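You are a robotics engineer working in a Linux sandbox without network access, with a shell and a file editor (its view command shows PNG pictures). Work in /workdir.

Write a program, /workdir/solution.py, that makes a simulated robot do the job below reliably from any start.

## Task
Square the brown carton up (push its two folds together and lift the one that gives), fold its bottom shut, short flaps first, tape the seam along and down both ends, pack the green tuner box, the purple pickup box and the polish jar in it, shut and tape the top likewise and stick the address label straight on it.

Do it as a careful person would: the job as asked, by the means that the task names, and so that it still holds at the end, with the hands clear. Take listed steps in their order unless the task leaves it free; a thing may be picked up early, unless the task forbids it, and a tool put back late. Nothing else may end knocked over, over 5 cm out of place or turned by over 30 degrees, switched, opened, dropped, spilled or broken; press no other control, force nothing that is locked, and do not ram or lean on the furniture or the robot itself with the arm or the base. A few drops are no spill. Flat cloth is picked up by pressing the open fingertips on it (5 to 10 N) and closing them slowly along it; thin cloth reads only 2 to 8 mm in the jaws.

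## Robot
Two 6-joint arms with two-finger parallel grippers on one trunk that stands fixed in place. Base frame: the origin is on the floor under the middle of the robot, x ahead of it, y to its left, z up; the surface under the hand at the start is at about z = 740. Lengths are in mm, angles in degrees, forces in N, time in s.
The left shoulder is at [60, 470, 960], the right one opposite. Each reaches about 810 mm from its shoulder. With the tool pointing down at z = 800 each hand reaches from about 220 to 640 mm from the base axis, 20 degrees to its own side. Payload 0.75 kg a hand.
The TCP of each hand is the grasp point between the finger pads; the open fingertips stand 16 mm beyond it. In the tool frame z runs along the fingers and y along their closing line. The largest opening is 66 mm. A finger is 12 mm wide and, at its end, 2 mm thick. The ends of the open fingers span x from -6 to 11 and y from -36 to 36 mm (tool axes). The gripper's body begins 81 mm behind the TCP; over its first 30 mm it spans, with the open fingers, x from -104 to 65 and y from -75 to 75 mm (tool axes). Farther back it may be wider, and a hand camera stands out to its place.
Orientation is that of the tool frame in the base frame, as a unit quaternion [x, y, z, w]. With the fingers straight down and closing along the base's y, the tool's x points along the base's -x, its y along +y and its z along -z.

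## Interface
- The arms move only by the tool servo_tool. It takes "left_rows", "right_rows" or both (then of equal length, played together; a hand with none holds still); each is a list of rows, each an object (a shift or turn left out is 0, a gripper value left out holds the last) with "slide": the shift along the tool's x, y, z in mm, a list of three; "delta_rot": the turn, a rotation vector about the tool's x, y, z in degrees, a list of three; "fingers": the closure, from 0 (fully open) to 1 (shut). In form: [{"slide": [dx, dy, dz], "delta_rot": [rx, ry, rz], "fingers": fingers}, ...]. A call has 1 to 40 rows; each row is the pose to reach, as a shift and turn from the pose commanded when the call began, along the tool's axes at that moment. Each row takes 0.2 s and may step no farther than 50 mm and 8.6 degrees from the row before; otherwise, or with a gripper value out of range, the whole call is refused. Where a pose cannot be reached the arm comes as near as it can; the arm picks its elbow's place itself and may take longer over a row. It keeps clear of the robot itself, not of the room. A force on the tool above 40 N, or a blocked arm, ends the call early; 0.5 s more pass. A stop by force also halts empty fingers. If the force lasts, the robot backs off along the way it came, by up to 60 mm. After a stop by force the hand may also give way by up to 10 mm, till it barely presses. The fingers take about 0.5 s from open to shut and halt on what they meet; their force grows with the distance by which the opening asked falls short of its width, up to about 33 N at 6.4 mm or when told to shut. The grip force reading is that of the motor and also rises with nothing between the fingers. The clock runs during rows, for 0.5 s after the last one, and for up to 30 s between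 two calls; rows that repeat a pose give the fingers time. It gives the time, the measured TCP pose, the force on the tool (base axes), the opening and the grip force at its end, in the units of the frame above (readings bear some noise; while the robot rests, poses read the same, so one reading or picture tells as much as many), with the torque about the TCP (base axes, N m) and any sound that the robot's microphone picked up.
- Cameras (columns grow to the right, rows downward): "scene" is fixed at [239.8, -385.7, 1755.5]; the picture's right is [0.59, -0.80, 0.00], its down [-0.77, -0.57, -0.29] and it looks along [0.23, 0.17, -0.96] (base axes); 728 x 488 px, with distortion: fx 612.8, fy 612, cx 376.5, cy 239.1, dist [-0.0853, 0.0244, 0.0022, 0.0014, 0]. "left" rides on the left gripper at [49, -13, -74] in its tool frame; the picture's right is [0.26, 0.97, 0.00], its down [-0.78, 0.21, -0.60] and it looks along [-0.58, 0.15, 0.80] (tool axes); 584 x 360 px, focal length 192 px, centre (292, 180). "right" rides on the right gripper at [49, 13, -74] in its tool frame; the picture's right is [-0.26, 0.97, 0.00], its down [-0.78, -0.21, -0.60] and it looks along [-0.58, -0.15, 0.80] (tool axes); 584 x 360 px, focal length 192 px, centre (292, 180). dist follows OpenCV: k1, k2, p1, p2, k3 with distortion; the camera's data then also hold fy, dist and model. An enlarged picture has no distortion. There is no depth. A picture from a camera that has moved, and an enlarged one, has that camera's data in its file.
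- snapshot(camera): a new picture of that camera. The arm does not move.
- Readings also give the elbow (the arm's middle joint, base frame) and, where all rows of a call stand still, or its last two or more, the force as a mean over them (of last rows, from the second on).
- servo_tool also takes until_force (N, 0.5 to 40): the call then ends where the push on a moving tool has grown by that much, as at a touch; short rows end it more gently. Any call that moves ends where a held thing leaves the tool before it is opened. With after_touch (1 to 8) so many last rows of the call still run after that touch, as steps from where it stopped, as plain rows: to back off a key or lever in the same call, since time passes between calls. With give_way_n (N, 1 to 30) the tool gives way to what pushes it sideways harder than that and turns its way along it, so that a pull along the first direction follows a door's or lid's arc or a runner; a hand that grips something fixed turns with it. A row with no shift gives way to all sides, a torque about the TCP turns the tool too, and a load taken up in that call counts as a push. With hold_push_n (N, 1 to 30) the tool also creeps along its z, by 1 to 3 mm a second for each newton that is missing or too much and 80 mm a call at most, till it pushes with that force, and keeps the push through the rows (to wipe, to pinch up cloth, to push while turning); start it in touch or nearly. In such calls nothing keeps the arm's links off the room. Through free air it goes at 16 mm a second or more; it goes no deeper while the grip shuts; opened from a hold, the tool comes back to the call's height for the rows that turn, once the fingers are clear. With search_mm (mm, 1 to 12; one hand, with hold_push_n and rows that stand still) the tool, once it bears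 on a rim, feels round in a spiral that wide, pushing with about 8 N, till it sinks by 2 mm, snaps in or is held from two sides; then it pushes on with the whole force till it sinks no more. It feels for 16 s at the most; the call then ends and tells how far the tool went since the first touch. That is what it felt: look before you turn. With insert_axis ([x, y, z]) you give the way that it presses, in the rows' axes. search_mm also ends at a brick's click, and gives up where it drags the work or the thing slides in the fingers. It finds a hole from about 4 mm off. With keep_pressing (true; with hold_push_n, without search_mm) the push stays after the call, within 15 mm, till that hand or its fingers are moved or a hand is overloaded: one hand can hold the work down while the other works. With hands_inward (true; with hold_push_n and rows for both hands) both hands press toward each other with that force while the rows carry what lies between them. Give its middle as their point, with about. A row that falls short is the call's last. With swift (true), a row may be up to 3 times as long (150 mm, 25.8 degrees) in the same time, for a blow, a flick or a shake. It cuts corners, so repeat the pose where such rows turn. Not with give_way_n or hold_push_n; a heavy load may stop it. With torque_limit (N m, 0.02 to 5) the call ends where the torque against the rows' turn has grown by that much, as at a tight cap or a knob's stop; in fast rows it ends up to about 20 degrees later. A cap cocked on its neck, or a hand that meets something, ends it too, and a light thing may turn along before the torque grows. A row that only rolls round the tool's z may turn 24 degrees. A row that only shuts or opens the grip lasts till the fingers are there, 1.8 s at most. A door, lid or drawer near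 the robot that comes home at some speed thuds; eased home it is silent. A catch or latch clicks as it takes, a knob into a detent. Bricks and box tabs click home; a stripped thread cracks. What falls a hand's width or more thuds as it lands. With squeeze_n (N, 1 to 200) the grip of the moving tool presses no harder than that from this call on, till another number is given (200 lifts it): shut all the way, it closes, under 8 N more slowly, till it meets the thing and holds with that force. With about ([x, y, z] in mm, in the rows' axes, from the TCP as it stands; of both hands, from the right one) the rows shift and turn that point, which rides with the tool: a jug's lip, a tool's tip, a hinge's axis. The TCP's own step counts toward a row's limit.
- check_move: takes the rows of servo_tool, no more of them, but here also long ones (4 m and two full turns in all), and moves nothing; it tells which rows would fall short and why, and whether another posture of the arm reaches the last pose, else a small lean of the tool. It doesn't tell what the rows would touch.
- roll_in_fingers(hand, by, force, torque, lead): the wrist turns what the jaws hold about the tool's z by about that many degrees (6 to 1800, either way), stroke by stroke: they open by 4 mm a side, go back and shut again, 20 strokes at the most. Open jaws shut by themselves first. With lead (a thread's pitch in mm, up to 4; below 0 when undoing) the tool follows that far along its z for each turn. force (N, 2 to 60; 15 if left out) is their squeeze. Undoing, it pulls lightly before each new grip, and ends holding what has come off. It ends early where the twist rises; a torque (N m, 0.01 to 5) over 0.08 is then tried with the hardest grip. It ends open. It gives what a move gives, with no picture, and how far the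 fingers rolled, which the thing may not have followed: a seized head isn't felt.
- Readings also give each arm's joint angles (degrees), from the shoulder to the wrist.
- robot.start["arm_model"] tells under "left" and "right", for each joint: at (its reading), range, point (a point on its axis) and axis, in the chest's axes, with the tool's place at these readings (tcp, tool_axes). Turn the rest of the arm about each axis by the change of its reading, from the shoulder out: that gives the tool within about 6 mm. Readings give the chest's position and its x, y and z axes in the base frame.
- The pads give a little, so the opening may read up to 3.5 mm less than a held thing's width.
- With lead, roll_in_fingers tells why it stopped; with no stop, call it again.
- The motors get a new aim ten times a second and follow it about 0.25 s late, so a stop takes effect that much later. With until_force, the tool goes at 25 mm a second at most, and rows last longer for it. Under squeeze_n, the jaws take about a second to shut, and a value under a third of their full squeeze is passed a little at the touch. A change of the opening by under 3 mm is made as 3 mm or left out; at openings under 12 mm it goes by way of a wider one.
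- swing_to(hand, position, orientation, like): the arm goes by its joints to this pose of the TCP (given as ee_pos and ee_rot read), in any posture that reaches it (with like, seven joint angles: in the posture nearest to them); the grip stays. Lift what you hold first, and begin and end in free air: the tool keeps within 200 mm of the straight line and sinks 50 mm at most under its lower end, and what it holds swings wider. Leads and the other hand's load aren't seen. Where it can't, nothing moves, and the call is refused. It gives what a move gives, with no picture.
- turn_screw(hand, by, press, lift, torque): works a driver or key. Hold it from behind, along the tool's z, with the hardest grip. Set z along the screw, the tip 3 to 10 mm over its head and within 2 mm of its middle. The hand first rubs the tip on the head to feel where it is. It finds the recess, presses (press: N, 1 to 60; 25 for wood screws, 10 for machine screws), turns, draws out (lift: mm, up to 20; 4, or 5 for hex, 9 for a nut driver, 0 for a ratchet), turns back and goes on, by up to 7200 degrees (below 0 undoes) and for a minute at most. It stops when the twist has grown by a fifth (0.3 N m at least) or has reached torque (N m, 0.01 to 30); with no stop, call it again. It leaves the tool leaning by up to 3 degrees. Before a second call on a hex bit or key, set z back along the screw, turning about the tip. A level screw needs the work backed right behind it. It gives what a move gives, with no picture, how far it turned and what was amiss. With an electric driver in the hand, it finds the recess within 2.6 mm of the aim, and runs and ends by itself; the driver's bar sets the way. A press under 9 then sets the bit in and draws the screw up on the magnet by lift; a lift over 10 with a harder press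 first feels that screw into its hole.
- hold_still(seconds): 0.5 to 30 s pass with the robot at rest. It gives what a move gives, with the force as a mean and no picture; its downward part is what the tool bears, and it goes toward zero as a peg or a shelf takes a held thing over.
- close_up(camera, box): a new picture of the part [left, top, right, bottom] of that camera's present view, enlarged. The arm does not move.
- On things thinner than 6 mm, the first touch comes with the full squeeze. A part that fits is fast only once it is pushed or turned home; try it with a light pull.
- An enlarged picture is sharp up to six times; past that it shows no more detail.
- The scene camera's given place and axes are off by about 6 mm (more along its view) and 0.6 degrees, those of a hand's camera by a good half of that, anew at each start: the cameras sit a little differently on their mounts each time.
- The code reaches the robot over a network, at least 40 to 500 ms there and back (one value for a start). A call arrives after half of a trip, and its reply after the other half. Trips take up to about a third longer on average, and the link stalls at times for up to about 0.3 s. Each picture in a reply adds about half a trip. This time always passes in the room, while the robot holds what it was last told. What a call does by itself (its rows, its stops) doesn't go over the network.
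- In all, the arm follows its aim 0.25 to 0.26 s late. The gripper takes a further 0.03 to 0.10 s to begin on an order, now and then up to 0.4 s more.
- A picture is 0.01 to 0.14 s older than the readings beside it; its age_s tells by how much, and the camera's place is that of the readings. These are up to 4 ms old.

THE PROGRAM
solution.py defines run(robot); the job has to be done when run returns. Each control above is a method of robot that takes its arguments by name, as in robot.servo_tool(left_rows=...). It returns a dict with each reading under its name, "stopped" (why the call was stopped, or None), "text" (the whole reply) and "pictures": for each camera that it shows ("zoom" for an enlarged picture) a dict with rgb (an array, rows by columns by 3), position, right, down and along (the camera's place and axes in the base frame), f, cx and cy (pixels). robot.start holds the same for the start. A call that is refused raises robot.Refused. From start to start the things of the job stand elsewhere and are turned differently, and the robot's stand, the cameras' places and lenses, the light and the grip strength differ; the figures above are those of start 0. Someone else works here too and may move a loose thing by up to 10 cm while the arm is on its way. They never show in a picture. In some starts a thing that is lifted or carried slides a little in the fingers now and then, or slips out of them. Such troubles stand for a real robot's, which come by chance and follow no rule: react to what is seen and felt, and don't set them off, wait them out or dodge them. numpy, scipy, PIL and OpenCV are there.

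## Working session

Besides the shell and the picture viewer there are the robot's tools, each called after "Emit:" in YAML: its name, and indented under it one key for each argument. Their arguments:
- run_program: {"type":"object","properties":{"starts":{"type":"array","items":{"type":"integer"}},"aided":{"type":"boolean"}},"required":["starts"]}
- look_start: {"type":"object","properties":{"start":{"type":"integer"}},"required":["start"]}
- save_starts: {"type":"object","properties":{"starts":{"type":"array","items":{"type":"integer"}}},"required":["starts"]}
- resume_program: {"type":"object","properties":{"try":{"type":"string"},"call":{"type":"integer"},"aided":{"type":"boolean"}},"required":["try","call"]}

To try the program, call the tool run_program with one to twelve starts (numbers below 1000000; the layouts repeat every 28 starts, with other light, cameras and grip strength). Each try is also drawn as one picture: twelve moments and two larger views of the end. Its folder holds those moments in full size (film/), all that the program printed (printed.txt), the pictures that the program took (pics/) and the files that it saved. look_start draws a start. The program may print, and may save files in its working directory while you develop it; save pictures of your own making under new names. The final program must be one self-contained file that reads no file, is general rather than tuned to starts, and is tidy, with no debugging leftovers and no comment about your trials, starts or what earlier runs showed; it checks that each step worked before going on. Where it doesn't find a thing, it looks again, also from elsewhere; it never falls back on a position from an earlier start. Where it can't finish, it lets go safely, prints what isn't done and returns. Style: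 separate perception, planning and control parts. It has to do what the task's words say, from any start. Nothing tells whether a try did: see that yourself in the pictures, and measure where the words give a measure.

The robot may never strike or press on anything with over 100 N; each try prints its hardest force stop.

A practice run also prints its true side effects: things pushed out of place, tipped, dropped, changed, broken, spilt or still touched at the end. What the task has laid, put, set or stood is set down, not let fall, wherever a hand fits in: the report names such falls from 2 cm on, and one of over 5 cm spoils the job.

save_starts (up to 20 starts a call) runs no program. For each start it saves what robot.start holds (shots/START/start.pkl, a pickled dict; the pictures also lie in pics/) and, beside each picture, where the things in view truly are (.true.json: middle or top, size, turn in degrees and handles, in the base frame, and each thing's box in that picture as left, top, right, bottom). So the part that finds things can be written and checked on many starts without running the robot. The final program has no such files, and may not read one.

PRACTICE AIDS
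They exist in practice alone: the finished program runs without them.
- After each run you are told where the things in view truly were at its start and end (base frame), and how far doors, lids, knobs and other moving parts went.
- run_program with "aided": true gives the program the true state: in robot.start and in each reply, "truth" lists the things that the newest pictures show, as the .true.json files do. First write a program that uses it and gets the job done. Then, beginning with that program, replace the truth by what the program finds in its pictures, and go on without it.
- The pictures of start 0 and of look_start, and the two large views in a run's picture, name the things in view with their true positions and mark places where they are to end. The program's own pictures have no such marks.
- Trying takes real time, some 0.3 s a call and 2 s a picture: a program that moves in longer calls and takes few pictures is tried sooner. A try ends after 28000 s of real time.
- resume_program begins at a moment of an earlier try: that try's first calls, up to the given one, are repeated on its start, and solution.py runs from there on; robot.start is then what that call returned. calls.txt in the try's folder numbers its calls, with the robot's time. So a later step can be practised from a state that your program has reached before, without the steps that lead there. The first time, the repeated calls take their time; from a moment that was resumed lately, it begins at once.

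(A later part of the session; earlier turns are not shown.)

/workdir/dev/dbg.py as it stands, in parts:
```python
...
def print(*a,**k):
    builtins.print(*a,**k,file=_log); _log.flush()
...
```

```bash
cd /workdir; cat dev/geo.py dev/dbg.py dev/gun0.py dev/e7.py; cat mk.py dry.py lg.sh sim.sh
```

```text
def lattice(xs, ys, zs):
    return np.array(np.meshgrid(xs, ys, zs), float).reshape(3, -1).T


BODY = np.vstack([lattice((-25, 25), (-75, -38, 0, 38, 75), (-72, -97)),
                  lattice((-104, -65), (-22, 22), (-81, -108, -135)),
                  lattice((45, 66), (-22, 22), (-66, -86)),
                  lattice((-32, 32), (-28, 28), (-120, -160, -200, -225))])


def hand_points(opening=66.0):
    """Points on the outside of a hand, in the tool frame."""
    fingers = [lattice((-6 - 0.33 * d, 7 + 0.33 * d), [k * (opening / 2 + w) for k in (-1, 1) for w in (0, 2 + 0.35 * d)], (16 - d,))
               for d in (0, 20, 42, 65)]
    return np.vstack(fingers + [BODY])


class Block:
    """An obstacle: a box given by the pose of its middle and its size."""

    def __init__(self, T, size):
        self.T, self.half = T, np.asarray(size, float) / 2

    def distance(self, points):
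        d = np.abs((points - self.T[:3, 3]) @ self.T[:3, :3]) - self.half
        return np.linalg.norm(np.maximum(d, 0), axis=-1) + np.minimum(d.max(axis=-1), 0)


PLATFORM = Block(pose((-120, 0, 633)), (600, 1180, 400))


def clearance(path, blocks, opening=66.0):
    points = hand_points(opening)
    points = np.vstack([apply(T, points) for T in path])
    return min([999.0] + [float(b.distance(points).min()) for b in blocks])


def ease(hand, path, flip=0):
    """How far, in degrees, an arm stays from its limits, its own body and a straight wrist along a path; below 0: out of reach."""
    first = postures(hand, path[0])
    qs = follow(hand, path, first[flip]) if first else None
    if qs is None:
        return -99.0
    points = np.vstack([apply(T, hand_points()) for T in path])
    column = np.hypot(points[:, 0] - 60, points[:, 1] - 470 * SIDE[hand]).min() - 95
    step = np.abs(np.diff(qs, axis=0)).max() if len(qs) > 1 else 0
    return min(min(margin(q) for q in qs), (qs[:, 2].min() - 18), 160 - qs[:, 2].max(), np.abs(qs[:, 4]).min() - 4,
               PLATFORM.distance(points).min() - 8, column, 60 - step)


TOP = Block(pose((600, 0, TABLE - 100)), (900, 2400, 200))
FOREARM = lattice((-30, 30), (-30, 30), (0, 75, 150, 225, 290))


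def arm_blocks(hand, q):
    upper, fore, _, tool = links(hand, q)
    return [Block(upper @ pose((15, 0, 150)), (110, 80, 380)), Block(fore @ pose((0, 0, 150)), (70, 75, 340)),
            Block(tool @ pose((-19, 0, -105)), (172, 50, 75)), Block(tool @ pose((0, 0, -85)), (52, 152, 30)),
            Block(tool @ pose((0, 0, -28)), (44, 100, 88)), Block(tool @ pose((0, 0, -165)), (66, 60, 130))]


def carton_block(U, height=89.0):
    """The standing carton, from the frame on its upper hinges, with the flaps that high over them."""
    tall = U[2, 3] + height - TABLE
    return Block(U @ pose((0, 0, height - tall / 2)), (250, 180, tall))


def way_round(hand, qa, qb, blocks, room=25.0, held=None):
    """Joint angles that take an arm from qa to qb clear of the obstacles."""
    points = hand_points() if held is None else np.vstack([hand_points(), held])
    blocks = blocks + [TOP, PLATFORM, Block(pose((60, 470 * SIDE[hand], 900)), (150, 150, 180))]

    def free(q):
        _, fore, _, tool = links(hand, q)
        P = np.vstack([apply(tool, points), apply(fore, FOREARM)])
        return np.array([b.distance(P).min() for b in blocks]), tool[:3, 3]

    (ca, pa), (cb, pb) = free(qa), free(qb)

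    def steps(a, b):
        n = int(np.ceil(np.max(np.abs(b - a) / (3, 3, 4, 6, 6, 6)))) + 1
        return np.linspace(a, b, n + 1)[1:]

    def passable(a, b):
        qs = steps(a, b)
        for q in qs[np.argsort(np.arange(len(qs)) % 4, kind='stable')]:
            c, p = free(q)
            need = np.minimum(room, np.minimum(ca + 0.15 * np.linalg.norm(p - pa), cb + 0.15 * np.linalg.norm(p - pb)) - 3)
            if (c < need).any():
                return False
        return True

    def length(qs):
        return np.linalg.norm(np.diff(qs, axis=0) * (1, 1, 1, 0.6, 0.6, 0.4), axis=1).sum()

    if passable(qa, qb):
        return list(steps(qa, qb))
    rng = np.random.default_rng(0)
    low, high = vec(-25, -45, 20, -150, 8, -172), vec(115, 68, 150, 150, 122, 172)
    for spread in (0.5, 1.0, 1.6):
        near = [[q] + [v for v in (np.clip(q + spread * rng.normal((0, -14, 0, 0, -8, 0), (16, 14, 14, 14, 22, 14)), low, high)
                                   for _ in range(30)) if passable(q, v)] for q in (qa, qb)]
        for way in sorted(([qa, a, b, qb] for a in near[0] for b in near[1]), key=length)[:150]:
            if passable(way[1], way[2]):
                return [q for a, b in zip(way, way[1:]) if a is not b for q in steps(a, b)]
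    raise Trouble('the %s arm finds no way round' % hand)


def travel(rig, hand, T, blocks, fingers=None, held=None, then=()):
    other = HANDS[hand == 'left']
    path = [T] + route(T, then, 60, 15)
    flip = int(min(ease(hand, path, 1), 12) > min(ease(hand, path, 0), 12) + 2)
    qs = postures(hand, T)
    if not qs or margin(qs[flip]) < 0:
        raise Trouble('the %s hand cannot reach' % hand)
    way = way_round(hand, rig.arm[hand].want, qs[flip], blocks + arm_blocks(other, rig.arm[other].q), held=held)
    return rig.drive({hand: way}, None if fingers is None else {hand: fingers})
import pickle, time
np.set_printoptions(precision=1, suppress=True, linewidth=200)
def I(v): return ','.join('%d'%round(x) for x in v)
def show(rig, tag='', *hands):
    r=rig.reply
    s='[%s] t=%.0f'%(tag,r['t'])+(' STOP '+r['stopped'][11:75] if r['stopped'] else '')
    for h in hands or HANDS:
        A=rig.arm[h]
        s+=' | %s %s lag %s rot %s F %s w %.0f'%(h[0].upper(),I(apply(A.at,(0,0,16))),I(A.lag),I(rotvec(A.goal[:3,:3]@A.at[:3,:3].T)),I(A.force),A.width)+(' q '+I(A.q) if margin(A.q)<15 else '')
    extra=[l for l in r['text'].split('\n') if l and not l.startswith(('stopped','left_','right_','t:','chest','left joints','right joints'))]
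    if extra: s+='\n   '+' | '.join(extra)
    print(s)
def truth(r, full=False):
    o=[]; fl={}
    for t in things(r):
        n=t['name'].replace('brown carton','C')
        if 'now' in t: fl[n]=t['now']
        elif n in('C',) or n=='red tape gun' and MEMO.get('gun') or full or n not in KNOWN and 'leaflet' not in n: o.append('%s %s y%s t%s'%(n.split()[-1],I(t.get('centre',t.get('top',[]))),t.get('yaw'),t.get('tilt')))
    g=lambda n: '%d'%fl[n] if n in fl else '-'
    o.append('wall '+(g('C right wall') if 'C right wall' in fl else g('C left wall')))
    for e in ('bottom','top'):
        v=[g('C %s %s flap'%(k,e)) for k in ('left','right','front','back')]
        if any(x not in '-0' for x in v): o.append(e[0].upper()+'lrfb '+','.join(v))
    print('     ~','; '.join(o))
KNOWN=('red tape gun','instruction leaflet','leaflet','green tuner box','purple pickup box','polish jar','address label','label feeder','C inside')
def snap(rig, cam='scene', box=None):
    r=rig.robot.snapshot(camera=cam) if box is None else rig.robot.close_up(camera=cam,box=list(box))
    truth(r); MEMO['truth']=things(r); _dump(rig)
    return r
def zoom_at(rig, P, half, cam='scene'):
    p=rig.robot.start['pictures']['scene'] if cam=='scene' and 'scene' in rig.robot.start.get('pictures',{}) else None
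    if p is None:
        if cam=='scene':
            if not hasattr(rig,'_sc'): rig._sc=rig.robot.snapshot(camera='scene')['pictures']['scene']
            p=rig._sc
    d=np.asarray(P,float)-p['position']; z=d@p['along']
    u=p['cx']+p['f']*(d@p['right'])/z; v=p['cy']+p['f']*(d@p['down'])/z; h=half*p['f']/z
    H,W=p['rgb'].shape[:2]
    return snap(rig,cam,[int(max(0,u-1.49*h)),int(max(0,v-h)),int(min(W,u+1.49*h)),int(min(H,v+h))])
import sys, builtins
_log=open('log.txt','w')
def print(*a,**k):
    builtins.print(*a,**k,file=_log); _log.flush()
def tilt(d,a): return unit(-Z*np.cos(np.radians(a))+unit(d)*np.sin(np.radians(a)))
def resync(rig):
    for h in HANDS:
        pass
import base64
RESUME=None
_states=open('states.pkl','wb')
MEMO={}
def _dump(rig):
    pickle.dump((rig.reply['t'],{'arms':{h:dict(a.__dict__) for h,a in rig.arm.items()},'memo':MEMO}),_states); _states.flush()
def _wrap(name):
    f=getattr(Rig,name)
    def g(self,*a,**k):
        r=f(self,*a,**k); _dump(self); return r
    setattr(Rig,name,g)
_wrap('drive'); _wrap('swing')
OFF4={'left':vec(2.0,-0.1,0.7,-2.4,-4.45,2.9),'right':vec(0.37,0.15,-0.07,-0.75,-0.08,-3.17)}
def start(robot,off=OFF4):
    rig=Rig(robot)
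    for h in HANDS: rig.arm[h].offset=off[h].copy(); rig.arm[h].stay()
    if RESUME:
        st=pickle.loads(base64.b64decode(RESUME))
        if 'cmd' in st:
            for h in HANDS: rig.arm[h].sent=st['cmd'][h]
        else:
            for h in HANDS: rig.arm[h].__dict__.update(st['arms'][h])
            MEMO.update(st['memo'])
        rig.take(robot.start); _dump(rig)
    return rig
def things(r):
    t=r.get('truth',[]); return t if isinstance(t,list) else t.get('things',[])
def carton_truth(r):
    T={t['name'].replace('brown carton ','').replace(' flap',''):t for t in things(r)}
    A=[];B=[]
    M={'left bottom':(121.75,0,-47),'right bottom':(-121.75,0,-47),'left top':(121.75,0,47),'right top':(-121.75,0,47),
       'front bottom':(0,-86.75,-51),'front top':(0,-86.75,51),'back bottom':(0,86.75,-51),'back top':(0,86.75,51)}
    for k,m in M.items():
        if k in T: A.append(m); B.append(T[k]['pivot'])
    for k,m in {'brown carton':(0,-86.75,0),'left wall':(121.75,0,0),'right wall':(-121.75,0,0),'back wall':(0,86.75,0)}.items():
        if k in T: A.append(m); B.append(T[k]['centre'])
    A=np.array(A,float);B=np.array(B,float)
    R=Rotation.align_vectors(B-B.mean(0),A-A.mean(0))[0].as_matrix()
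    C=pose(B.mean(0)-R@A.mean(0),R)
    pass
    return C
def way(az,down): return vec(np.cos(np.radians(az))*np.cos(np.radians(down)),np.sin(np.radians(az))*np.cos(np.radians(down)),-np.sin(np.radians(down)))
def level(az,down,roll=0): return aim(way(az,down),way(az+90,0))@rz(roll)
def upright(C):
    """level frame of a standing carton: x along the seam toward the left, z up, origin on the hinge plane of the upper short flaps"""
    ex=C[:3,0]*np.sign(C[1,0]); ex=unit(ex*(1,1,0))
    return pose(C[:3,3]+47*Z,np.column_stack([ex,np.cross(Z,ex),Z]))
def seam_truth(r,up='bottom'):
    T={t['name'].replace('brown carton ','').replace(' flap',''):t for t in things(r)}
    def wall(k):
        for n in (k+' '+up,k+' top',k+' bottom'):
            if n in T: return np.array(T[n]['pivot'],float)*(1,1,0)
    l,r_,f,b=[wall(k) for k in ('left','right','front','back')]
    if l is None or r_ is None:
        return upright(carton_truth(r))
    e=unit(l-r_); e=e*np.sign(e[1]); U=pose((l+r_)/2+Z*(923 if up=='bottom' else 841),np.column_stack([e,np.cross(Z,e),Z]))
    return U
ROLLER=vec(105.7,-62.3,0)
def GTd(d,u=-80): return pose((u,-22.5,-3),ry(-d)@np.diag([1.0,-1,-1]))
def gun_truth(r):
    t=[t for t in things(r) if t['name']=='red tape gun'][0]; R=rz(t['yaw']); return pose(np.array(t['centre'])+R@vec(36,8,0),R)
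def gun_at(U,x,z,phi,y=0):
    u=-(np.cos(np.radians(phi))*Z+np.sin(np.radians(phi))*X); R=np.column_stack([u,np.cross(Y,u),Y])
    return U@pose(vec(x,y,z)-R@ROLLER,R)
def track(s,off=0):
    """roller centre (x,z) and normal angle at arc position s (0 = middle of the top)"""
    k=np.sign(s); a=abs(s); e=123.5; r=12; q=r*np.pi/2
    th=np.clip((a-e)/q,0,1)*np.pi/2; p=vec(min(a,e)+(r+off)*np.sin(th),5.75+(r+off)*np.cos(th)-max(0,a-e-q))
    return k*p[0],p[1],k*np.degrees(th)
GUNPTS=np.vstack([lattice((-54,0,54),(-54,0,54),(-29,29)),lattice((94,118),(-74,-38),(-29,29)),lattice((-193,-130),(-33,-11),(-18,18))])
def roll(rig,U,G,ss,phis,force,off=0):
    P=[];F=[]
    for s,phi,f in np.broadcast(ss,phis,force):
        x,z,th=track(s,off); P.append(gun_at(U,x,z,phi)@G); F.append(-f*U[:3,:3]@vec(np.sin(np.radians(th)),0,np.cos(np.radians(th))))
    return rig.play({'right':P},push={'right':np.array(F)},loose=True)
def roller_at(rig,U,G,tag):
    g=inv(U)@rig.at('right')@inv(G); print('[%s] t=%.0f roller %s phi %.0f lag %s F %s w %.0f %s'%(tag,rig.reply['t'],I(apply(g,ROLLER)),np.degrees(np.arctan2(-g[0,0],-g[2,0])),I(rig.arm['right'].lag@U[:3,:3]),I(rig.arm['right'].force@U[:3,:3]),rig.arm['right'].width,rig.reply['stopped'] or ''), *[l for l in rig.reply['text'].split('\n') if 'sound' in l or 'heard' in l])
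def run(robot):
    rig=start(robot); U=MEMO['U']; G=GTd(29.5); arm=rig.arm['right']; arm.load=[(3,apply(inv(G),(-15,-8,0)),-3.0*Z)]; arm.point=apply(inv(G),ROLLER); arm.bias[:]=0
    rig.move('right',gun_at(U,-165,45,0)@G,gun_at(U,-105,40,12)@G); rig.trim('right'); roller_at(rig,U,G,'above')
    for phi,f in ((12,18),(-22,10),(-40,10)):
        rig.move('right',gun_at(U,-100,33,phi)@G); roll(rig,U,G,[-100]*6,phi,np.linspace(0,f,6)); rig.take(robot.hold_still(seconds=2)); roller_at(rig,U,G,'pressed'); zoom_at(rig,apply(U,(-90,0,10)),70)
        roll(rig,U,G,np.linspace(-100,-55,8),np.linspace(phi,max(phi,-15),8),f); roller_at(rig,U,G,'rolled'); zoom_at(rig,apply(U,(-90,0,10)),70)
        roll(rig,U,G,[-55]*2,max(phi,-15),0,15)
#!/usr/bin/env python3
"""mk.py file... [@try:call]  -> solution.py"""
import sys,glob,pickle,base64,py_compile
src=''; res=None
for a in sys.argv[1:]:
    if a.startswith('@'): res=a[1:].split(':')
    else: src+=open('/workdir/dev/'+a+'.py').read()+'\n'
if res:
    d=glob.glob('/workdir/runs/%03d_*'%int(res[0]))[0]
    t=[float(l.split()[1]) for l in open(d+'/calls.txt') if l.split()[0]==res[1]][0]
    best=None
    with open(d+'/states.pkl','rb') as f:
        try:
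            while True:
                s=pickle.load(f)
                if s[0]<=t+0.06: best=s
        except EOFError: pass
    print('resume',d,'t',t,'state t',best[0])
    src+='\nRESUME=%r\n'%base64.b64encode(pickle.dumps(best[1]))
open('/workdir/solution.py','w').write(src)
compile(src,'solution.py','exec')
#!/usr/bin/env python3
import os,sys,json,glob; os.chdir('/workdir/tmp')
g={'__name__':'sol'}; exec(open('/workdir/solution.py').read(),g)
np,pickle,base64=g['np'],g['pickle'],g['base64']
class Mock:
    def __init__(s):
        s.t=0
        if g['RESUME']:
            st=pickle.loads(base64.b64decode(g['RESUME'])); s.sent={h:st['arms'][h]['sent'] for h in g['HANDS']}; s.q={h:st['arms'][h]['read'] for h in g['HANDS']}; s.truth=st['memo'].get('truth',[])
        else:
            d=pickle.load(open('/workdir/shots/4/start.pkl','rb')); s.q={h:np.delete(np.array(d[h+'_joint angles']),2) for h in g['HANDS']}; s.sent={h:g['forward'](h,s.q[h]) for h in g['HANDS']}
            s.truth=json.load(open('/workdir/shots/4/pics/000_scene.true.json'))['things']
        if os.path.exists('/workdir/tmp/truth.pkl') and not s.truth: s.truth=pickle.load(open('/workdir/tmp/truth.pkl','rb'))
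        s.pics=pickle.load(open('/workdir/shots/4/start.pkl','rb'))['pictures']; s.start=s.reply()
    def reply(s):
        r={'t':s.t,'stopped':None,'text':'','truth':s.truth,'pictures':dict(s.pics,zoom=s.pics['scene'])}
        for h in g['HANDS']: r.update({h+'_joint angles':np.insert(s.q[h],2,0),h+'_force':[0,0,0],h+'_torque':[0,0,0],h+'_grip_width':22.0,h+'_ee_pos':g['forward'](h,s.q[h])[:3,3],h+'_ee_rot':g['Rotation'].from_matrix(g['forward'](h,s.q[h])[:3,:3]).as_quat()})
        return r
    def servo_tool(s,**k):
        for h in g['HANDS']:
            for row in k.get(h+'_rows',[]):
                T=s.sent[h]@g['pose'](row['slide'],g['from_rotvec'](row.get('delta_rot',(0,0,0)))); q=g['follow'](h,[T],s.q[h])
                if q is None: print('short',h)
                else: s.q[h]=q[0]
            if h+'_rows' in k: s.sent[h]=T; n=len(k[h+'_rows'])
        s.t+=0.2*n+0.8; return s.reply()
    def swing_to(s,hand,position,orientation,like):
        s.sent[hand]=g['pose'](position,g['Rotation'].from_quat(orientation).as_matrix()); s.q[hand]=np.delete(np.array(like),2); s.t+=3; return s.reply()
    def snapshot(s,**k): return s.reply()
    close_up=hold_still=snapshot
try: g['run'](Mock()); print('dry ok')
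except Exception as e:
    import traceback; print(''.join(traceback.format_exc().splitlines(True)[-8:])[-700:]); os.system('tail -22 log.txt | cut -c1-170'); open('/workdir/solution.py','a').write('\n'); sys.exit(1)
if len(sys.argv)>1: os.system("grep -E '^\\[|read' log.txt | grep -v '%s read' | cut -c1-170 | paste - - | sed 's/lag.* w / /; s/stop=None//'"%{'r':'l','l':'r'}[sys.argv[1]])
#!/bin/bash
d=$(ls -d /workdir/runs/* | tail -1)
grep -v -E "stops so|times; it has" $d/log.txt | awk '/^     /{sub(/^ +/," ");printf "%s",$0;next}{printf "\n%s",$0}' | cut -c1-${1:-260}; echo; grep -v '^$' $d/printed.txt | tail -${2:-4} | cut -c1-200; tail -1 $d/calls.txt | cut -c1-60
#!/bin/bash
# offline: evaluate python with solution.py loaded
cd /workdir/tmp; python3 -c "
exec(open('/workdir/solution.py').read())
from builtins import print
np.set_printoptions(precision=0,suppress=True)
$1"
```

```bash
cd /workdir; cat dev/sq.py; cat dev/e6.py dev/e5.py dev/e4.py; cat dev/mont.py
```

```text
def item(r,name):
    t=[t for t in things(r) if t['name'].startswith(name)][0]
    return pose(t['centre'],rz(t['yaw']))
def down(hand,p,yaw,near):
    """tool-down pose with the tool's x along +-yaw, whichever suits"""
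    c=[]
    for k in (0,180):
        T=pose(p,rz(yaw+k)@aim(-Z,Y)); q=postures(hand,T)
        if q and margin(q[0])>0: c.append((abs(q[0][5]-near),k,T))
    return min(c)[2]
def carry(rig,hand,P,to,turn=0):
    yaw=np.degrees(np.arctan2(P[1,0],P[0,0]))
    T=down(hand,(*P[:2,3],766),yaw,20); G=pose((*to,767),rz(turn)@T[:3,:3])
    rig.move(hand,shifted(T,(0,0,110)),fingers=0); rig.move(hand,T,mm=15); rig.grip(hand,1); show(rig,'gripped')
    rig.move(hand,shifted(T,(0,0,70)),shifted(G,(0,0,70))); rig.move(hand,G,mm=12); rig.grip(hand,0); rig.move(hand,shifted(G,(0,0,110)))
def notch(F,th,pre=0,dz=0,t=25,x=-25):
    """right hand: the lower fingertip in the right fold at shear angle th"""
    s,c=np.sin(np.radians(th)),np.cos(np.radians(th)); R=aim(tilt(Y,t),Y)
    return F@pose(vec(x,-120-170*c+pre,2+170*s+dz)-R@vec(0,-33,16),R)
def stand_pose(F,W,phi,g,back=0,turn=0):
    k=min(1,phi/60); k=k*k*(3-2*k); M=blend(F,W,k); a=np.radians(max(phi,60))
    roll=k*(88.5*np.sin(a)-136.5*np.cos(a)-88.5); a=np.radians(phi)
    return M@pose((roll,0,136.5*np.sin(a)+88.5*np.cos(a)+2*np.sin(2*a)+min(2,phi/3)),ry(phi))@pose((-108-back,g[0]*121.75,g[1]),level(0,g[2]+turn))
def stand_path(F,W,g):
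    return [stand_pose(F,W,0,g,50)]+[stand_pose(F,W,p,g) for p in range(0,91,10)]+[stand_pose(F,W,90,g,25,-15),stand_pose(F,W,90,g,52,-30)]
def best_stand(F,W):
    return max((ease('right',stand_path(F,W,g)),g) for g in [(k,z,t) for k in (1,-1) for z in (-40,-20,0,25,50) for t in (5,12,20,28,35)])
def short_pose(U,k,a,r,t=25,side=-22):
    s,c=np.sin(np.radians(a)),np.cos(np.radians(a)); R=aim(tilt(-Y,t),X)@rot(X,0)
    R=rot(Y,k*np.interp(a,(0,60),(8,0)))@R
    P=vec(k*(121.75-r*s),side,r*c)+vec(k*c,0,s)*(1.75+2.5*s)
    return U@pose(P-R@vec(0,k*33,16),R)
def spiral(a): return np.interp(a,(-15,0,45,70,135),(76,76,52,48,48))
def long_pose(U,hand,a,r=65,st=10):
    k=SIDE[hand]; s,c=np.sin(np.radians(a)),np.cos(np.radians(a))
    R=aim(tilt(-k*X,45 if k>0 else 30),k*Y); R=R if R[2,0]<0 and k>0 or R[2,0]>0 and k<0 else R@rz(180)
    n=vec(0,k*c,s); P=vec(st,k*(86.75-r*s),4+r*c)+n*(1.75+2*c+4*s)
    return U@tip_pose(P,R)

FIX4=[Block(pose((576,125,777)),(120,118,75)),Block(pose((516,125,815)),(46,76,4)),Block(pose((760,-200,870)),(200,420,260)),Block(pose((470,-535,769)),(330,130,58))]
def flap_truth(r,name):
    """hinge frame: x along the hinge, y inward, z up; and the angle"""
    T={t['name'].replace('brown carton ','').replace(' flap',''):t for t in things(r)}
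    C=carton_truth(r); side,end=name.split()
    t=T.get(name) or T.get(side+' top') or T.get(side+' bottom')
    p=np.array(t['pivot'],float); e=unit(np.array(t['axis'])*(1,1,0)); n=np.cross(Z,e)
    if n@(C[:3,3]-p)<0: e,n=-e,-n
    p[2]=C[2,3]+(47 if side in('left','right') else 51)
    return pose(p,np.column_stack([e,n,Z])),T[name]['now'] if name in T else None
def pinch_pose(H,a,r=78,side=0,flip=0):
    return H@pose(R=rot(X,-a))@pose((side,0,r),aim(-Z,Y)@rz(180*flip))
def pinch_plan(hand,H,top=50,side=12):
    return max((ease(hand,[pinch_pose(H,a,78,0,f) for a in np.linspace(0,top,6)]),f,side*(1-2*f)*-1) for f in (0,1))
def on_flap(H,a,r,side=0,off=0):
    return apply(H@pose(R=rot(X,-a)),(side,-1.75-off,r))
def fold_pose(H,a,b,w,g,r=62):
    side,f,t=g; R=H[:3,:3]@rot(X,-b)@rot(Y,t)@aim(-Z,Y)@rz(180*f)
    return pose(on_flap(H,a,r,side)-R@vec(0,(f-0.5)*w,16),R)
def fold_paths(H,g,top,end):
    A=[fold_pose(H,a,a,3.5,g) for a in np.linspace(0,top,9)]
    B=[fold_pose(H,top+da,top-db,w,g,r) for da,db,w,r in((2,0,10,62),(5,2,17,61),(9,5,24,60),(13,9,30,59))]
    B+=[fold_pose(H,a,np.interp(a,(top+13,85),(top-9,0)),30,g,58) for a in np.linspace(top+13,end,9)[1:]]
    return A,B
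def fold_plan(hand,H,end,blocks,sides,tops=(48,42,36,30),a0=0,ts=(-30,-15,0,15,30)):
    best=[]
    for top in tops:
        c=[]
        for g in [(s,f,t) for s in sides for f in (0,1) for t in ts]:
            A,B=fold_paths(H,g,top,end); P=[fold_pose(H,a0,a0,3.5,g,107)]+[fold_pose(H,a,a,3.5,g) for a in np.linspace(a0,top,5)]+B[1::2]
            c.append((min(ease(hand,P),15)+min(clearance(P[2:],blocks,30)*2,10)-0.05*abs(g[2]),ease(hand,P),clearance(P[2:],blocks,30),g,top))
        b=max(c); best.append(b)
        if b[1]>4 and b[2]>-2: return b
    return max(best)
def standing(H,length): return Block(H@pose((0,0,43)),(length,3.5,86))
def fold(rig,hand,name,others,end,sides=(-20,-10,0,10,20)):
    r=snap(rig); H,a0=flap_truth(r,name); U=seam_truth(r)
    blocks=[standing(flap_truth(r,n)[0],240) for n in others]
    _,e,c,g,top=fold_plan(hand,H,end,blocks,sides); print(name,e,c,g,top); A,B=fold_paths(H,g,top,end)
    travel(rig,hand,shifted(A[0],(0,0,45)),FIX4+[carton_block(U)],0.3); rig.move(hand,A[0],mm=12); rig.grip(hand,1)
    rig.play({hand:A[1:]}); show(rig,'top',hand); truth(rig.robot.snapshot(camera='scene'))
    rig.play({hand:B},{hand:[1,0.77,0.66,0.545]}); show(rig,'end',hand); truth(rig.robot.snapshot(camera='scene'))
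    rig.play({hand:[fold_pose(H,a,0,30,g,58) for a in np.linspace(end,min(end-30,80),4)[1:]]+line(fold_pose(H,min(end-30,80),0,30,g,58),fold_pose(H,90,0,30,g,58)@pose((0,0,-110)))})
def left_pose(U,x,y,z,t=45):
    return U@tip_pose((x,y,z),aim(tilt(-X,t),-Y))
def straddle(H,side,f,b,w,d=25,z=-9):
    R=H[:3,:3]@rot(X,-b)@aim(-Z,Y)@rz(180*f)
    return pose(apply(H,(side,d,z))-R@vec(0,(0.5-f)*w,16),R)
def fork(H,k,b,r=-10,w=14,t=50,x=78,d=7):
    """hand at the end k (along H x), inner tip at (d, r) turned by b"""
    z=rot(X,-b)@vec(-k*np.sin(np.radians(t)),0,-np.cos(np.radians(t))); n=rot(X,-b)@Y
    R=aim(z,n); R=R if R[2,0]<0 else R@rz(180)
    tip=vec(k*x,d,-10)+(r+10)*(rot(X,-b)@Z)+vec(0,0,5*np.sin(np.radians(t)))
    return H@tip_pose(tip-n*w/2,R)
def right_pose(U,x,y,z,t=35):
    return U@tip_pose((x,y,z),aim(tilt(X,t),-Y))
def low(H,k,b,r=-8,t=45,x=80):
    z=vec(-k*np.sin(np.radians(t)),0,-np.cos(np.radians(t))); R=aim(z,Y); R=R if R[2,0]<0 else R@rz(180)
    return H@pose(R=rot(X,-b))@tip_pose((k*x,0,r+4),R)
def fold_on(rig,hand,H,g,a0,top,end,hold=0):
    A,B=fold_paths(H,g,top,end)
    rig.play({hand:[fold_pose(H,a,a,3.5,g) for a in np.linspace(a0,top,int((top-a0)/6)+2)[1:]]},loose=True); show(rig,'top',hand); truth(rig.robot.snapshot(camera='scene'))
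    rig.play({hand:B},{hand:[1,0.77,0.66,0.545]},loose=True); show(rig,'end',hand); truth(rig.robot.snapshot(camera='scene'))
    if hold: rig.take(rig.robot.hold_still(seconds=hold))
    rig.move(hand,shifted(fold_pose(H,90,0,30,g,58),(0,0,110)))
FIX4=[Block(pose((576,125,777)),(120,118,75)),Block(pose((516,125,815)),(46,76,4)),Block(pose((760,-200,870)),(200,420,260)),Block(pose((470,-535,769)),(330,130,58))]
def run(robot):
    rig=start(robot); r=snap(rig); U=seam_truth(r); H,_=flap_truth(r,'back bottom'); k=np.sign(H[:3,0]@U[:3,0])
    H2,a=flap_truth(r,'back bottom'); a=a if a>20 else 40
    _,e,c,g,top=fold_plan('right',H2,96,[standing(flap_truth(r,'front bottom')[0],240)],(-k*65,-k*85),(58,54,50),a,(-45,-30,0,30,45)); print(e,c,g,top)
    rig.move('right',right_pose(U,-87,28,20),right_pose(U,-100,28,110)); snap(rig)
    travel(rig,'right',fold_pose(H2,a,a,3.5,g,110),FIX4+[carton_block(U,75)],0.4); rig.move('right',fold_pose(H2,a,a,3.5,g),mm=12); rig.grip('right',1); show(rig,'over')
    rig.grip('left',0.7,loose=True); rig.move('left',rig.goal('left')@pose((0,0,-110)),mm=15,push=0*Z,loose=True); show(rig,'out'); snap(rig)
    A,B=fold_paths(H2,g,top,92)
    rig.play({'right':[fold_pose(H2,x,x,3.5,g) for x in np.linspace(a,top,3)[1:]]+B},{'right':[1,1,1,0.77,0.66,0.545]},loose=True)
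    rig.move('right',fold_pose(H2,92,0,0,g,52),fingers=1,push=-12*Z,loose=True); show(rig,'flat','right'); r=snap(rig); U=seam_truth(r)
    H,_=flap_truth(r,'front bottom'); k=np.sign(H[:3,0]@U[:3,0]); T=low(H,k,0,62,x=85); f=int(T[:3,1]@H[:3,1]<0); g=(k*85,f,max((-45,45),key=lambda t:fold_pose(H,0,0,3,(0,f,t))[:3,2]@T[:3,2]))
    A,B=fold_paths(H,g,48,92)
    travel(rig,'left',shifted(A[0],(0,0,45)),FIX4+[carton_block(U)],0.3); rig.move('left',A[0],mm=12); rig.grip('left',1)
    rig.play({'left':A[1:]},loose=True); show(rig,'top','left'); snap(rig)
    rig.play({'left':B},{'left':[1,0.77,0.66,0.545]},loose=True); show(rig,'end','left'); r=snap(rig); U=seam_truth(r)
    rig.move('left',left_pose(U,85,0,10),fingers=0,push=-8*Z,loose=True); rig.move('left',left_pose(U,85,0,9),push=-14*Z)
    rig.move('right',shifted(rig.goal('right'),(0,0,90)),push=0*Z); show(rig,'hold','left'); snap(rig)
def run(robot):
    rig=start(robot,{h:np.zeros(6) for h in HANDS}); g=np.random.default_rng(2); data=[]
    park={'left':tip_pose((330,330,1000),level(0,90)),'right':tip_pose((330,-480,1000),level(0,90))}
    for h in HANDS: rig.swing(h,postures(h,park[h])[0])
    def rec(h,qprev,kind):
        A=rig.arm[h]
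        qc=follow(h,[A.sent],A.read)[0]
        data.append(dict(h=h,qc=qc,q=A.read.copy(),qprev=qprev,F=A.force,M=rig.reply[h+'_torque'],kind=kind,want=A.want,drag=A.drag))
    for h in HANDS:
        n=0
        while n<14:
            P=vec(g.uniform(300,480),g.uniform(-220,150) if h=='left' else g.uniform(-480,0),g.uniform(860,1000))
            T=tip_pose(P,level(np.degrees(np.arctan2(P[1]-470*SIDE[h],P[0]-60))+g.uniform(-70,70),g.uniform(15,90),g.uniform(-90,90)))
            q=postures(h,T)
            if not q or margin(q[0])<10 or q[0][4]<15 or abs(q[0][3])>130: continue
            if min(apply(T,p)[2] for p in ((-104,0,-110),(0,0,-200),(65,0,-75),(0,75,-80),(0,-75,-80)))<850: continue
            q=q[0]; A=rig.arm[h]; q0=A.read.copy()
            path=joint_line(h,A.want,q,4.0)
            if min(t[2,3] for t in path)<850: continue
            n+=1
            rig.play({h:path}); rec(h,q0,'far')
            for k in range(3):
                q2=q+g.choice([-1,1],6)*g.uniform(1,2.5,6) if k%2==0 else 2*q-q2
                q0=A.read.copy()
                rig.play({h:joint_line(h,A.want,q2,1.0)}); rec(h,q0,'slow')
        rig.move(h,shifted(rig.goal(h),(0,0,40)))
        rig.swing(h,postures(h,park[h])[0])
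    # pressing on the table
    h='right'
    for az,down,P in ((0,90,(380,-450)),(70,50,(380,-450)),(0,50,(380,-450))):
        T=tip_pose((*P,800),level(az,down)); rig.swing(h,postures(h,shifted(T,(0,0,80)))[0]); rig.move(h,T,fingers=1)
        for z in (750,742,738,734,730,726,730,734,738,742,760):
            q0=rig.arm[h].read.copy(); rig.move(h,tip_pose((*P,z),level(az,down)),mm=4); rec(h,q0,'press')
        rig.move(h,shifted(T,(0,0,80)))
    pickle.dump(data,open('cal.pkl','wb'))
def run(robot):
    rig=start(robot)
    r=snap(rig); U=upright(carton_truth(r))
    def H(a,r=62,off=8):
        s,c=np.sin(np.radians(a)),np.cos(np.radians(a))
        return U@tip_pose((-121.75+r*s-off*c,0,r*c+2*s),aim(-Z,Y))
    rig.move('right',tip_pose((425,-345,1050),level(0,100)))
    T=H(-25); rig.move('right',shifted(T,(0,0,75)),T,fingers=0.5); show(rig,'beside')
    a0=-25
    for a in (0,20,45,90,135):
        rig.play({'right':[H(x) for x in np.arange(a0+5,a+1,5)]}); a0=a; show(rig,'a %d'%a); carton_truth(snap(rig))
    rig.move('right',shifted(H(135),(0,20,160)),mm=12); show(rig,'off'); carton_truth(snap(rig))
import sys,glob,cv2,numpy as np,os
# usage: mont.py rundir [cols] [width] [filter...]
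d=sys.argv[1]; d=d if os.path.isdir(d) else sorted(glob.glob('/workdir/runs/%03d_*'%int(d)))[0] if d!='last' else sorted(glob.glob('/workdir/runs/*'))[-1]
cols=int(sys.argv[2]); w=int(sys.argv[3]); sel=sys.argv[4:]
fs=[f for f in sorted(glob.glob(d+'/pics/*.png')) if not os.path.basename(f).startswith('000')]
if sel:
    out=[]
    for s in sel:
        if ':' in s: out+=fs[slice(*[int(a) if a else None for a in s.split(':')])]
        else: out+=[f for f in fs if s in os.path.basename(f)]
    fs=out
h=int(w*0.66); ims=[]
for f in fs:
    im=cv2.imread(f); k=min(w/im.shape[1],h/im.shape[0]); im=cv2.resize(im,None,fx=k,fy=k,interpolation=cv2.INTER_AREA)
    im=(255*(im/255.)**0.75).astype(np.uint8)
    c=np.zeros((h,w,3),np.uint8); c[:im.shape[0],:im.shape[1]]=im[:h,:w]
    cv2.putText(c,os.path.basename(f)[:-4],(5,18),0,0.55,(0,255,255),1); ims.append(c)
while len(ims)%cols: ims.append(np.zeros_like(ims[0]))
cv2.imwrite('/workdir/tmp/m.jpg',np.vstack([np.hstack(ims[i:i+cols]) for i in range(0,len(ims),cols)]),[1,88]); print(d,len(fs))
```

```bash
cd /workdir; cat runs/043_start4/log.txt | cut -c1-220; tail -30 runs/043_start4/printed.txt | cut -c1-220; tail -25 runs/043_start4/calls.txt | cut -c1-150; ls runs/043_start4 runs/043_start4/pics; cat shots/4/pics/000_scene.true.json | python3 -c "
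import json,sys
d=json.load(sys.stdin)
for t in d['things']: print(t)"
```

```text
[above] t=249 roller -101,6,23 phi 11 lag 0,1,17 F -3,11,-11 w 22 
[pressed] t=255 roller -101,0,17 phi 13 lag -2,0,1 F 2,-10,23 w 22 
     ~ C 354,-200,876 y-67.0 t90; gun 487,-281,1089 y-65.0 t90; wall 88; Blrfb 90,90,90,90; Tlrfb -,0,1,-
[rolled] t=258 roller -71,7,17 phi 15 lag 7,-4,1 F -6,9,10 w 22  heard: rip
     ~ C 354,-201,876 y-67.0 t90; gun 469,-251,1090 y-66.0 t90; wall 88; Blrfb 90,90,90,90; Tlrfb -,0,2,-
[pressed] t=266 roller -108,4,12 phi -21 lag 5,-3,3 F 0,-2,9 w 22 
     ~ C 355,-201,876 y-67.0 t90; gun 517,-359,1047 y113.0 t90; wall 88; Blrfb 90,90,90,90; Tlrfb -,0,1,-
[rolled] t=269 roller -62,5,12 phi -13 lag 2,-3,3 F -5,-10,7 w 22  heard: rip, rip
     ~ C 355,-201,876 y-67.0 t90; gun 492,-301,1059 y114.0 t90; wall 88; Blrfb 90,90,90,90; Tlrfb -,0,1,-
[pressed] t=277 roller -106,4,8 phi -38 lag 2,-2,4 F -2,-1,8 w 23 
     ~ C 355,-201,876 y-67.0 t90; gun 528,-382,1008 y113.0 t90; wall 88; Blrfb 90,90,90,90; Tlrfb -,0,1,-
[rolled] t=280 roller -61,9,9 phi -13 lag 1,-3,7 F -1,0,-2 w 23  heard: rip, rip
     ~ C 355,-201,876 y-67.0 t90; gun 490,-300,1056 y115.0 t89; wall 88; Blrfb 90,90,90,90; Tlrfb -,0,1,-
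144 238.9 s snapshot
145 247.0 s servo_tool
146 249.4 s servo_tool
147 250.5 s servo_tool
148 252.4 s servo_tool
149 255.1 s hold_still
150 255.3 s snapshot
151 255.6 s close_up
152 258.1 s servo_tool
153 258.3 s close_up
154 259.7 s servo_tool
155 261.7 s servo_tool
156 263.6 s servo_tool
157 266.3 s hold_still
158 266.5 s close_up
159 269.0 s servo_tool
160 269.2 s close_up
161 270.5 s servo_tool
162 272.2 s servo_tool
163 274.1 s servo_tool
164 276.9 s hold_still
165 277.1 s close_up
166 279.5 s servo_tool
167 279.7 s close_up
168 280.9 s servo_tool
runs/043_start4:
calls.txt
film
film.png
log.txt
pics
printed.txt
solution.py
states.pkl

runs/043_start4/pics:
195_scene.json
195_scene.png
196_zoom.json
196_zoom.png
198_zoom.json
198_zoom.png
203_zoom.json
203_zoom.png
206_zoom.json
206_zoom.png
211_zoom.json
211_zoom.png
213_zoom.json
213_zoom.png
{'name': 'brown carton', 'centre': [445.0, -115.0, 742.0], 'size': [240.0, 101.0, 4.0], 'yaw': -90.0, 'tilt': 0, 'foot_top_z': [740.0, 743.0]}
{'name': 'green tuner box', 'centre': [444.0, 108.0, 757.0], 'size': [115.0, 50.0, 34.0], 'yaw': 102.0, 'tilt': 0, 'foot_top_z': [740.0, 774.0], 'box': [277, 234, 325, 266]}
{'name': 'brown carton inside', 'top': [400.0, -115.0, 828.0], 'size': [228.0, 158.0], 'yaw': -90.0}
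{'name': 'purple pickup box', 'centre': [332.0, 126.0, 759.0], 'size': [90.0, 52.0, 38.0], 'yaw': 155.0, 'tilt': 0, 'foot_top_z': [740.0, 778.0], 'box': [230, 243, 273, 269]}
{'name': 'polish jar', 'centre': [353.0, 249.0, 761.0], 'size': [52.0, 52.0, 42.0], 'yaw': -56.0, 'tilt': 0, 'foot_top_z': [740.0, 782.0], 'box': [229, 225, 252, 246]}
{'name': 'address label', 'centre': [516.0, 125.0, 815.0], 'size': [76.0, 46.0, 0.0], 'yaw': -90.0, 'tilt': 0, 'foot_top_z': [815.0, 816.0], 'box': [308, 211, 340, 224]}
{'name': 'label feeder', 'centre': [576.0, 125.0, 777.0], 'size': [120.0, 118.0, 75.0], 'yaw': -90.0, 'tilt': 0, 'foot_top_z': [740.0, 815.0], 'box': [315, 204, 380, 254]}
{'name': 'brown carton left bottom flap', 'centre': [355.0, -80.0, 749.0], 'handles': [[320.0, -107.0, 750.0]], 'moves': 'turns', 'axis': [0.0, -1.0, 0.03], 'pivot': [398.0, -80.0, 749.0], 'now': 0.0, 'shut_open': [90.0, 0.0], 'box': [266, 274, 341, 314]}
{'name': 'brown carton front bottom flap', 'centre': [351.0, -115.0, 742.0], 'handles': [[316.0, -76.0, 742.0]], 'moves': 'turns', 'axis': [0.0, 1.0, 0.0], 'pivot': [394.0, -115.0, 742.0], 'now': 0.0, 'shut_open': [90.0, 0.0], 'box': [264, 285, 335, 335]}
{'name': 'brown carton back bottom flap', 'centre': [351.0, -285.0, 752.0], 'handles': [[316.0, -324.0, 752.0]], 'moves': 'turns', 'axis': [0.0, -1.0, 0.0], 'pivot': [394.0, -285.0, 752.0], 'now': 0.0, 'shut_open': [90.0, 0.0], 'box': [300, 303, 412, 376]}
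{'name': 'brown carton left wall', 'centre': [445.0, -80.0, 749.0], 'moves': 'turns', 'axis': [-1.0, 0.0, 0.0], 'pivot': [445.0, -165.0, 750.0], 'now': 2.0, 'shut_open': [90.0, 0.0], 'box': [302, 264, 383, 302]}
{'name': 'brown carton back wall', 'centre': [445.0, -285.0, 752.0], 'moves': 'turns', 'axis': [-1.0, 0.0, 0.0], 'pivot': [445.0, -405.0, 750.0], 'now': 178.0, 'shut_open': [90.0, 0.0], 'box': [339, 289, 463, 361]}
{'name': 'brown carton right bottom flap', 'centre': [355.0, -320.0, 745.0], 'handles': [[320.0, -293.0, 744.0]], 'moves': 'turns', 'axis': [0.0, 1.0, -0.03], 'pivot': [398.0, -320.0, 745.0], 'now': -0.0, 'shut_open': [90.0, 0.0], 'box': [320, 335, 414, 378]}
{'name': 'brown carton right wall', 'centre': [445.0, -320.0, 745.0], 'moves': 'turns', 'axis': [-1.0, 0.0, 0.0], 'pivot': [445.0, -235.0, 743.0], 'now': 2.0, 'shut_open': [90.0, 0.0], 'box': [414, 344, 461, 362]}
{'name': 'brown carton left top flap', 'centre': [535.0, -80.0, 749.0], 'handles': [[570.0, -80.0, 749.0]], 'moves': 'turns', 'axis': [0.0, 1.0, -0.03], 'pivot': [492.0, -80.0, 749.0], 'now': 0.0, 'shut_open': [90.0, 0.0], 'box': [342, 256, 417, 289]}
{'name': 'brown carton front top flap', 'centre': [539.0, -115.0, 742.0], 'handles': [[574.0, -115.0, 742.0]], 'moves': 'turns', 'axis': [0.0, -1.0, 0.0], 'pivot': [496.0, -115.0, 742.0], 'now': 0.0, 'shut_open': [90.0, 0.0]}
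```

View /workdir/runs/043_start4/film.png

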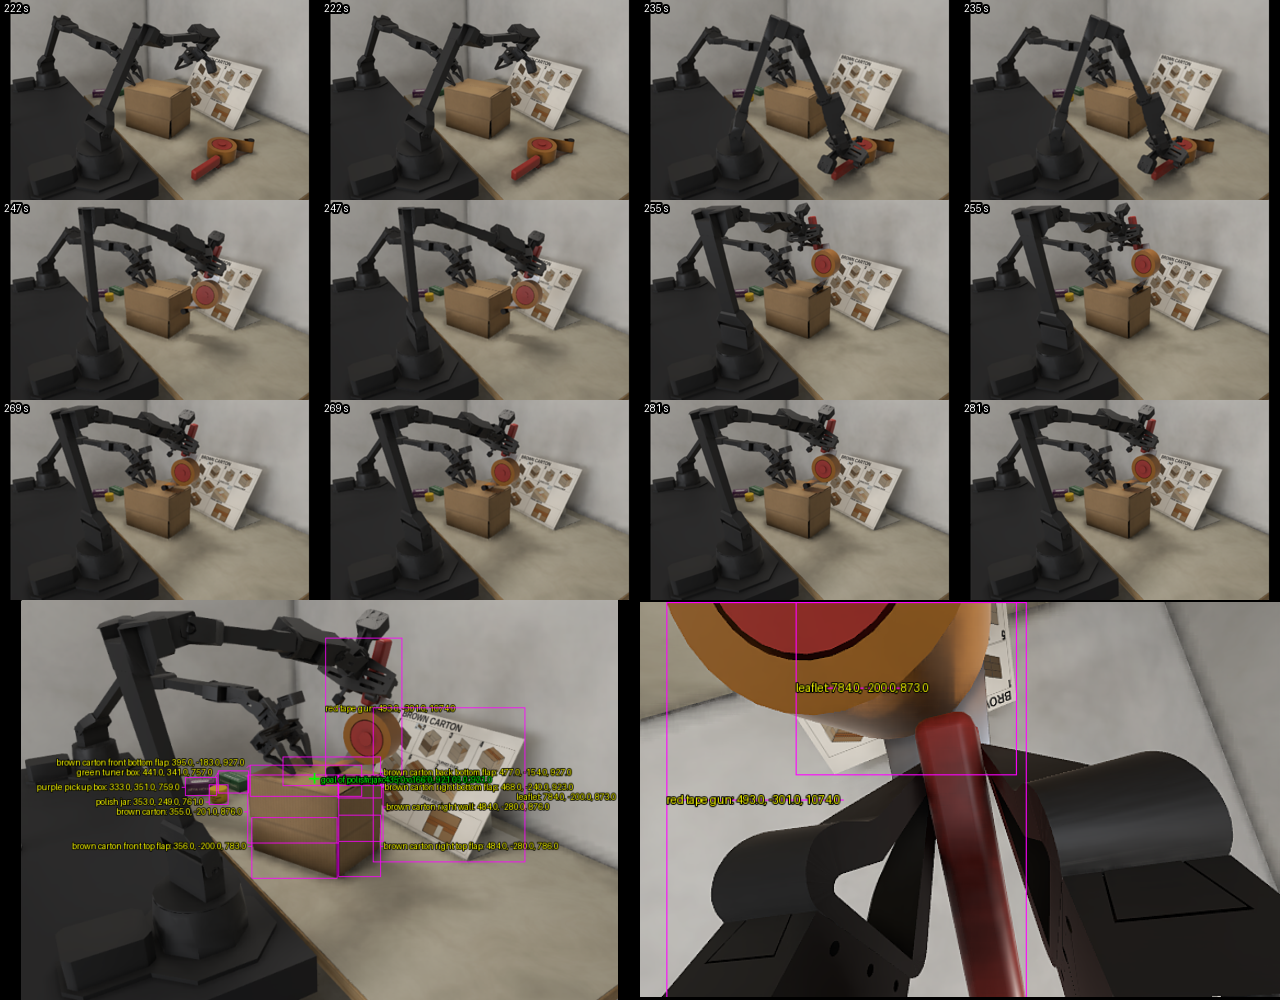

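```bash
cd /workdir; python3 dev/mont.py last 3 600
```

```text
/workdir/runs/043_start4 7
```

View /workdir/tmp/m.jpg

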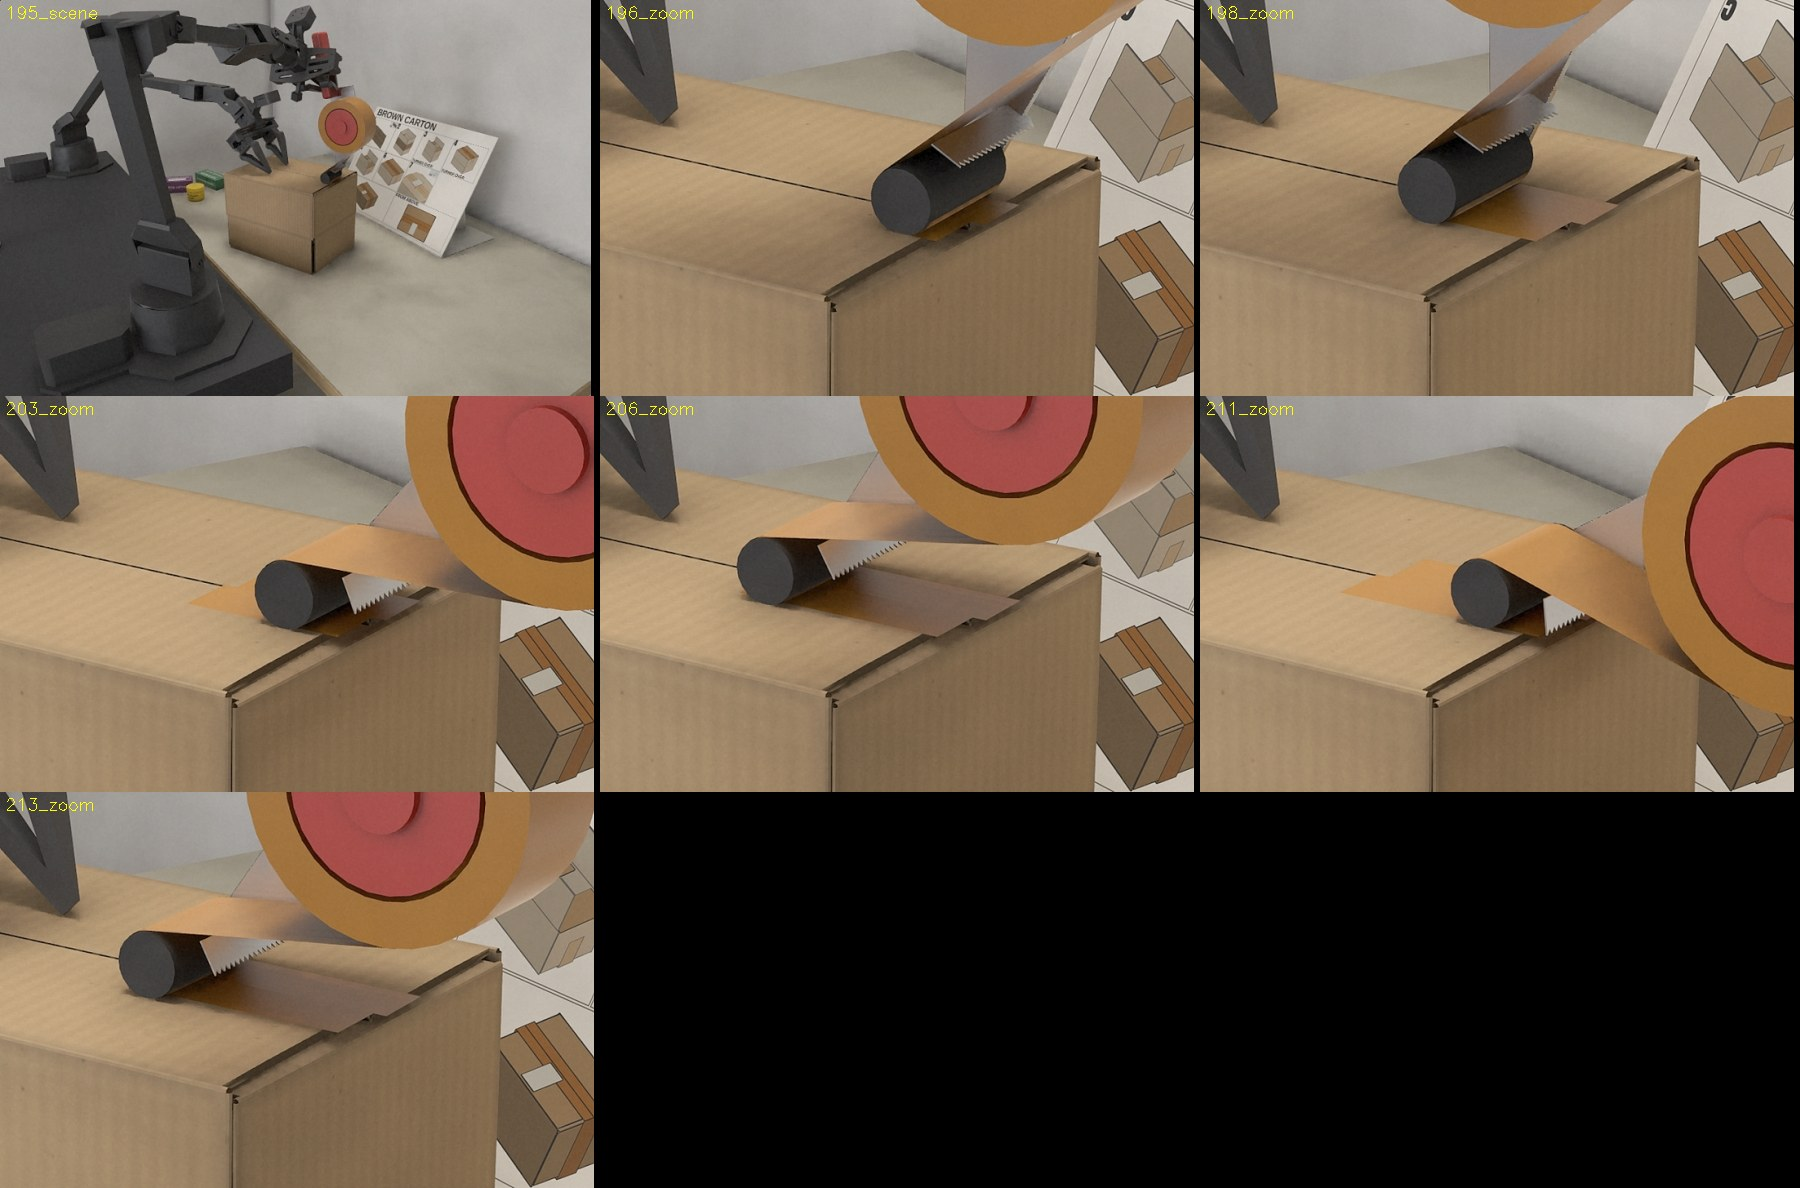

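```bash
cd /workdir; python3 -c "
import cv2,numpy as np
a=[cv2.imread('runs/043_start4/pics/%s_zoom.png'%n) for n in ('196','203','211')]
print(a[0].shape)
h,w=a[0].shape[:2]
b=[cv2.resize(x[int(h*.25):int(h*.72),int(w*.18):int(w*.82)],None,fx=1.5,fy=1.5,interpolation=cv2.INTER_CUBIC) for x in a]
cv2.imwrite('tmp/m.jpg',np.vstack(b),[1,90])"
```

```text
(485, 728, 3)
```

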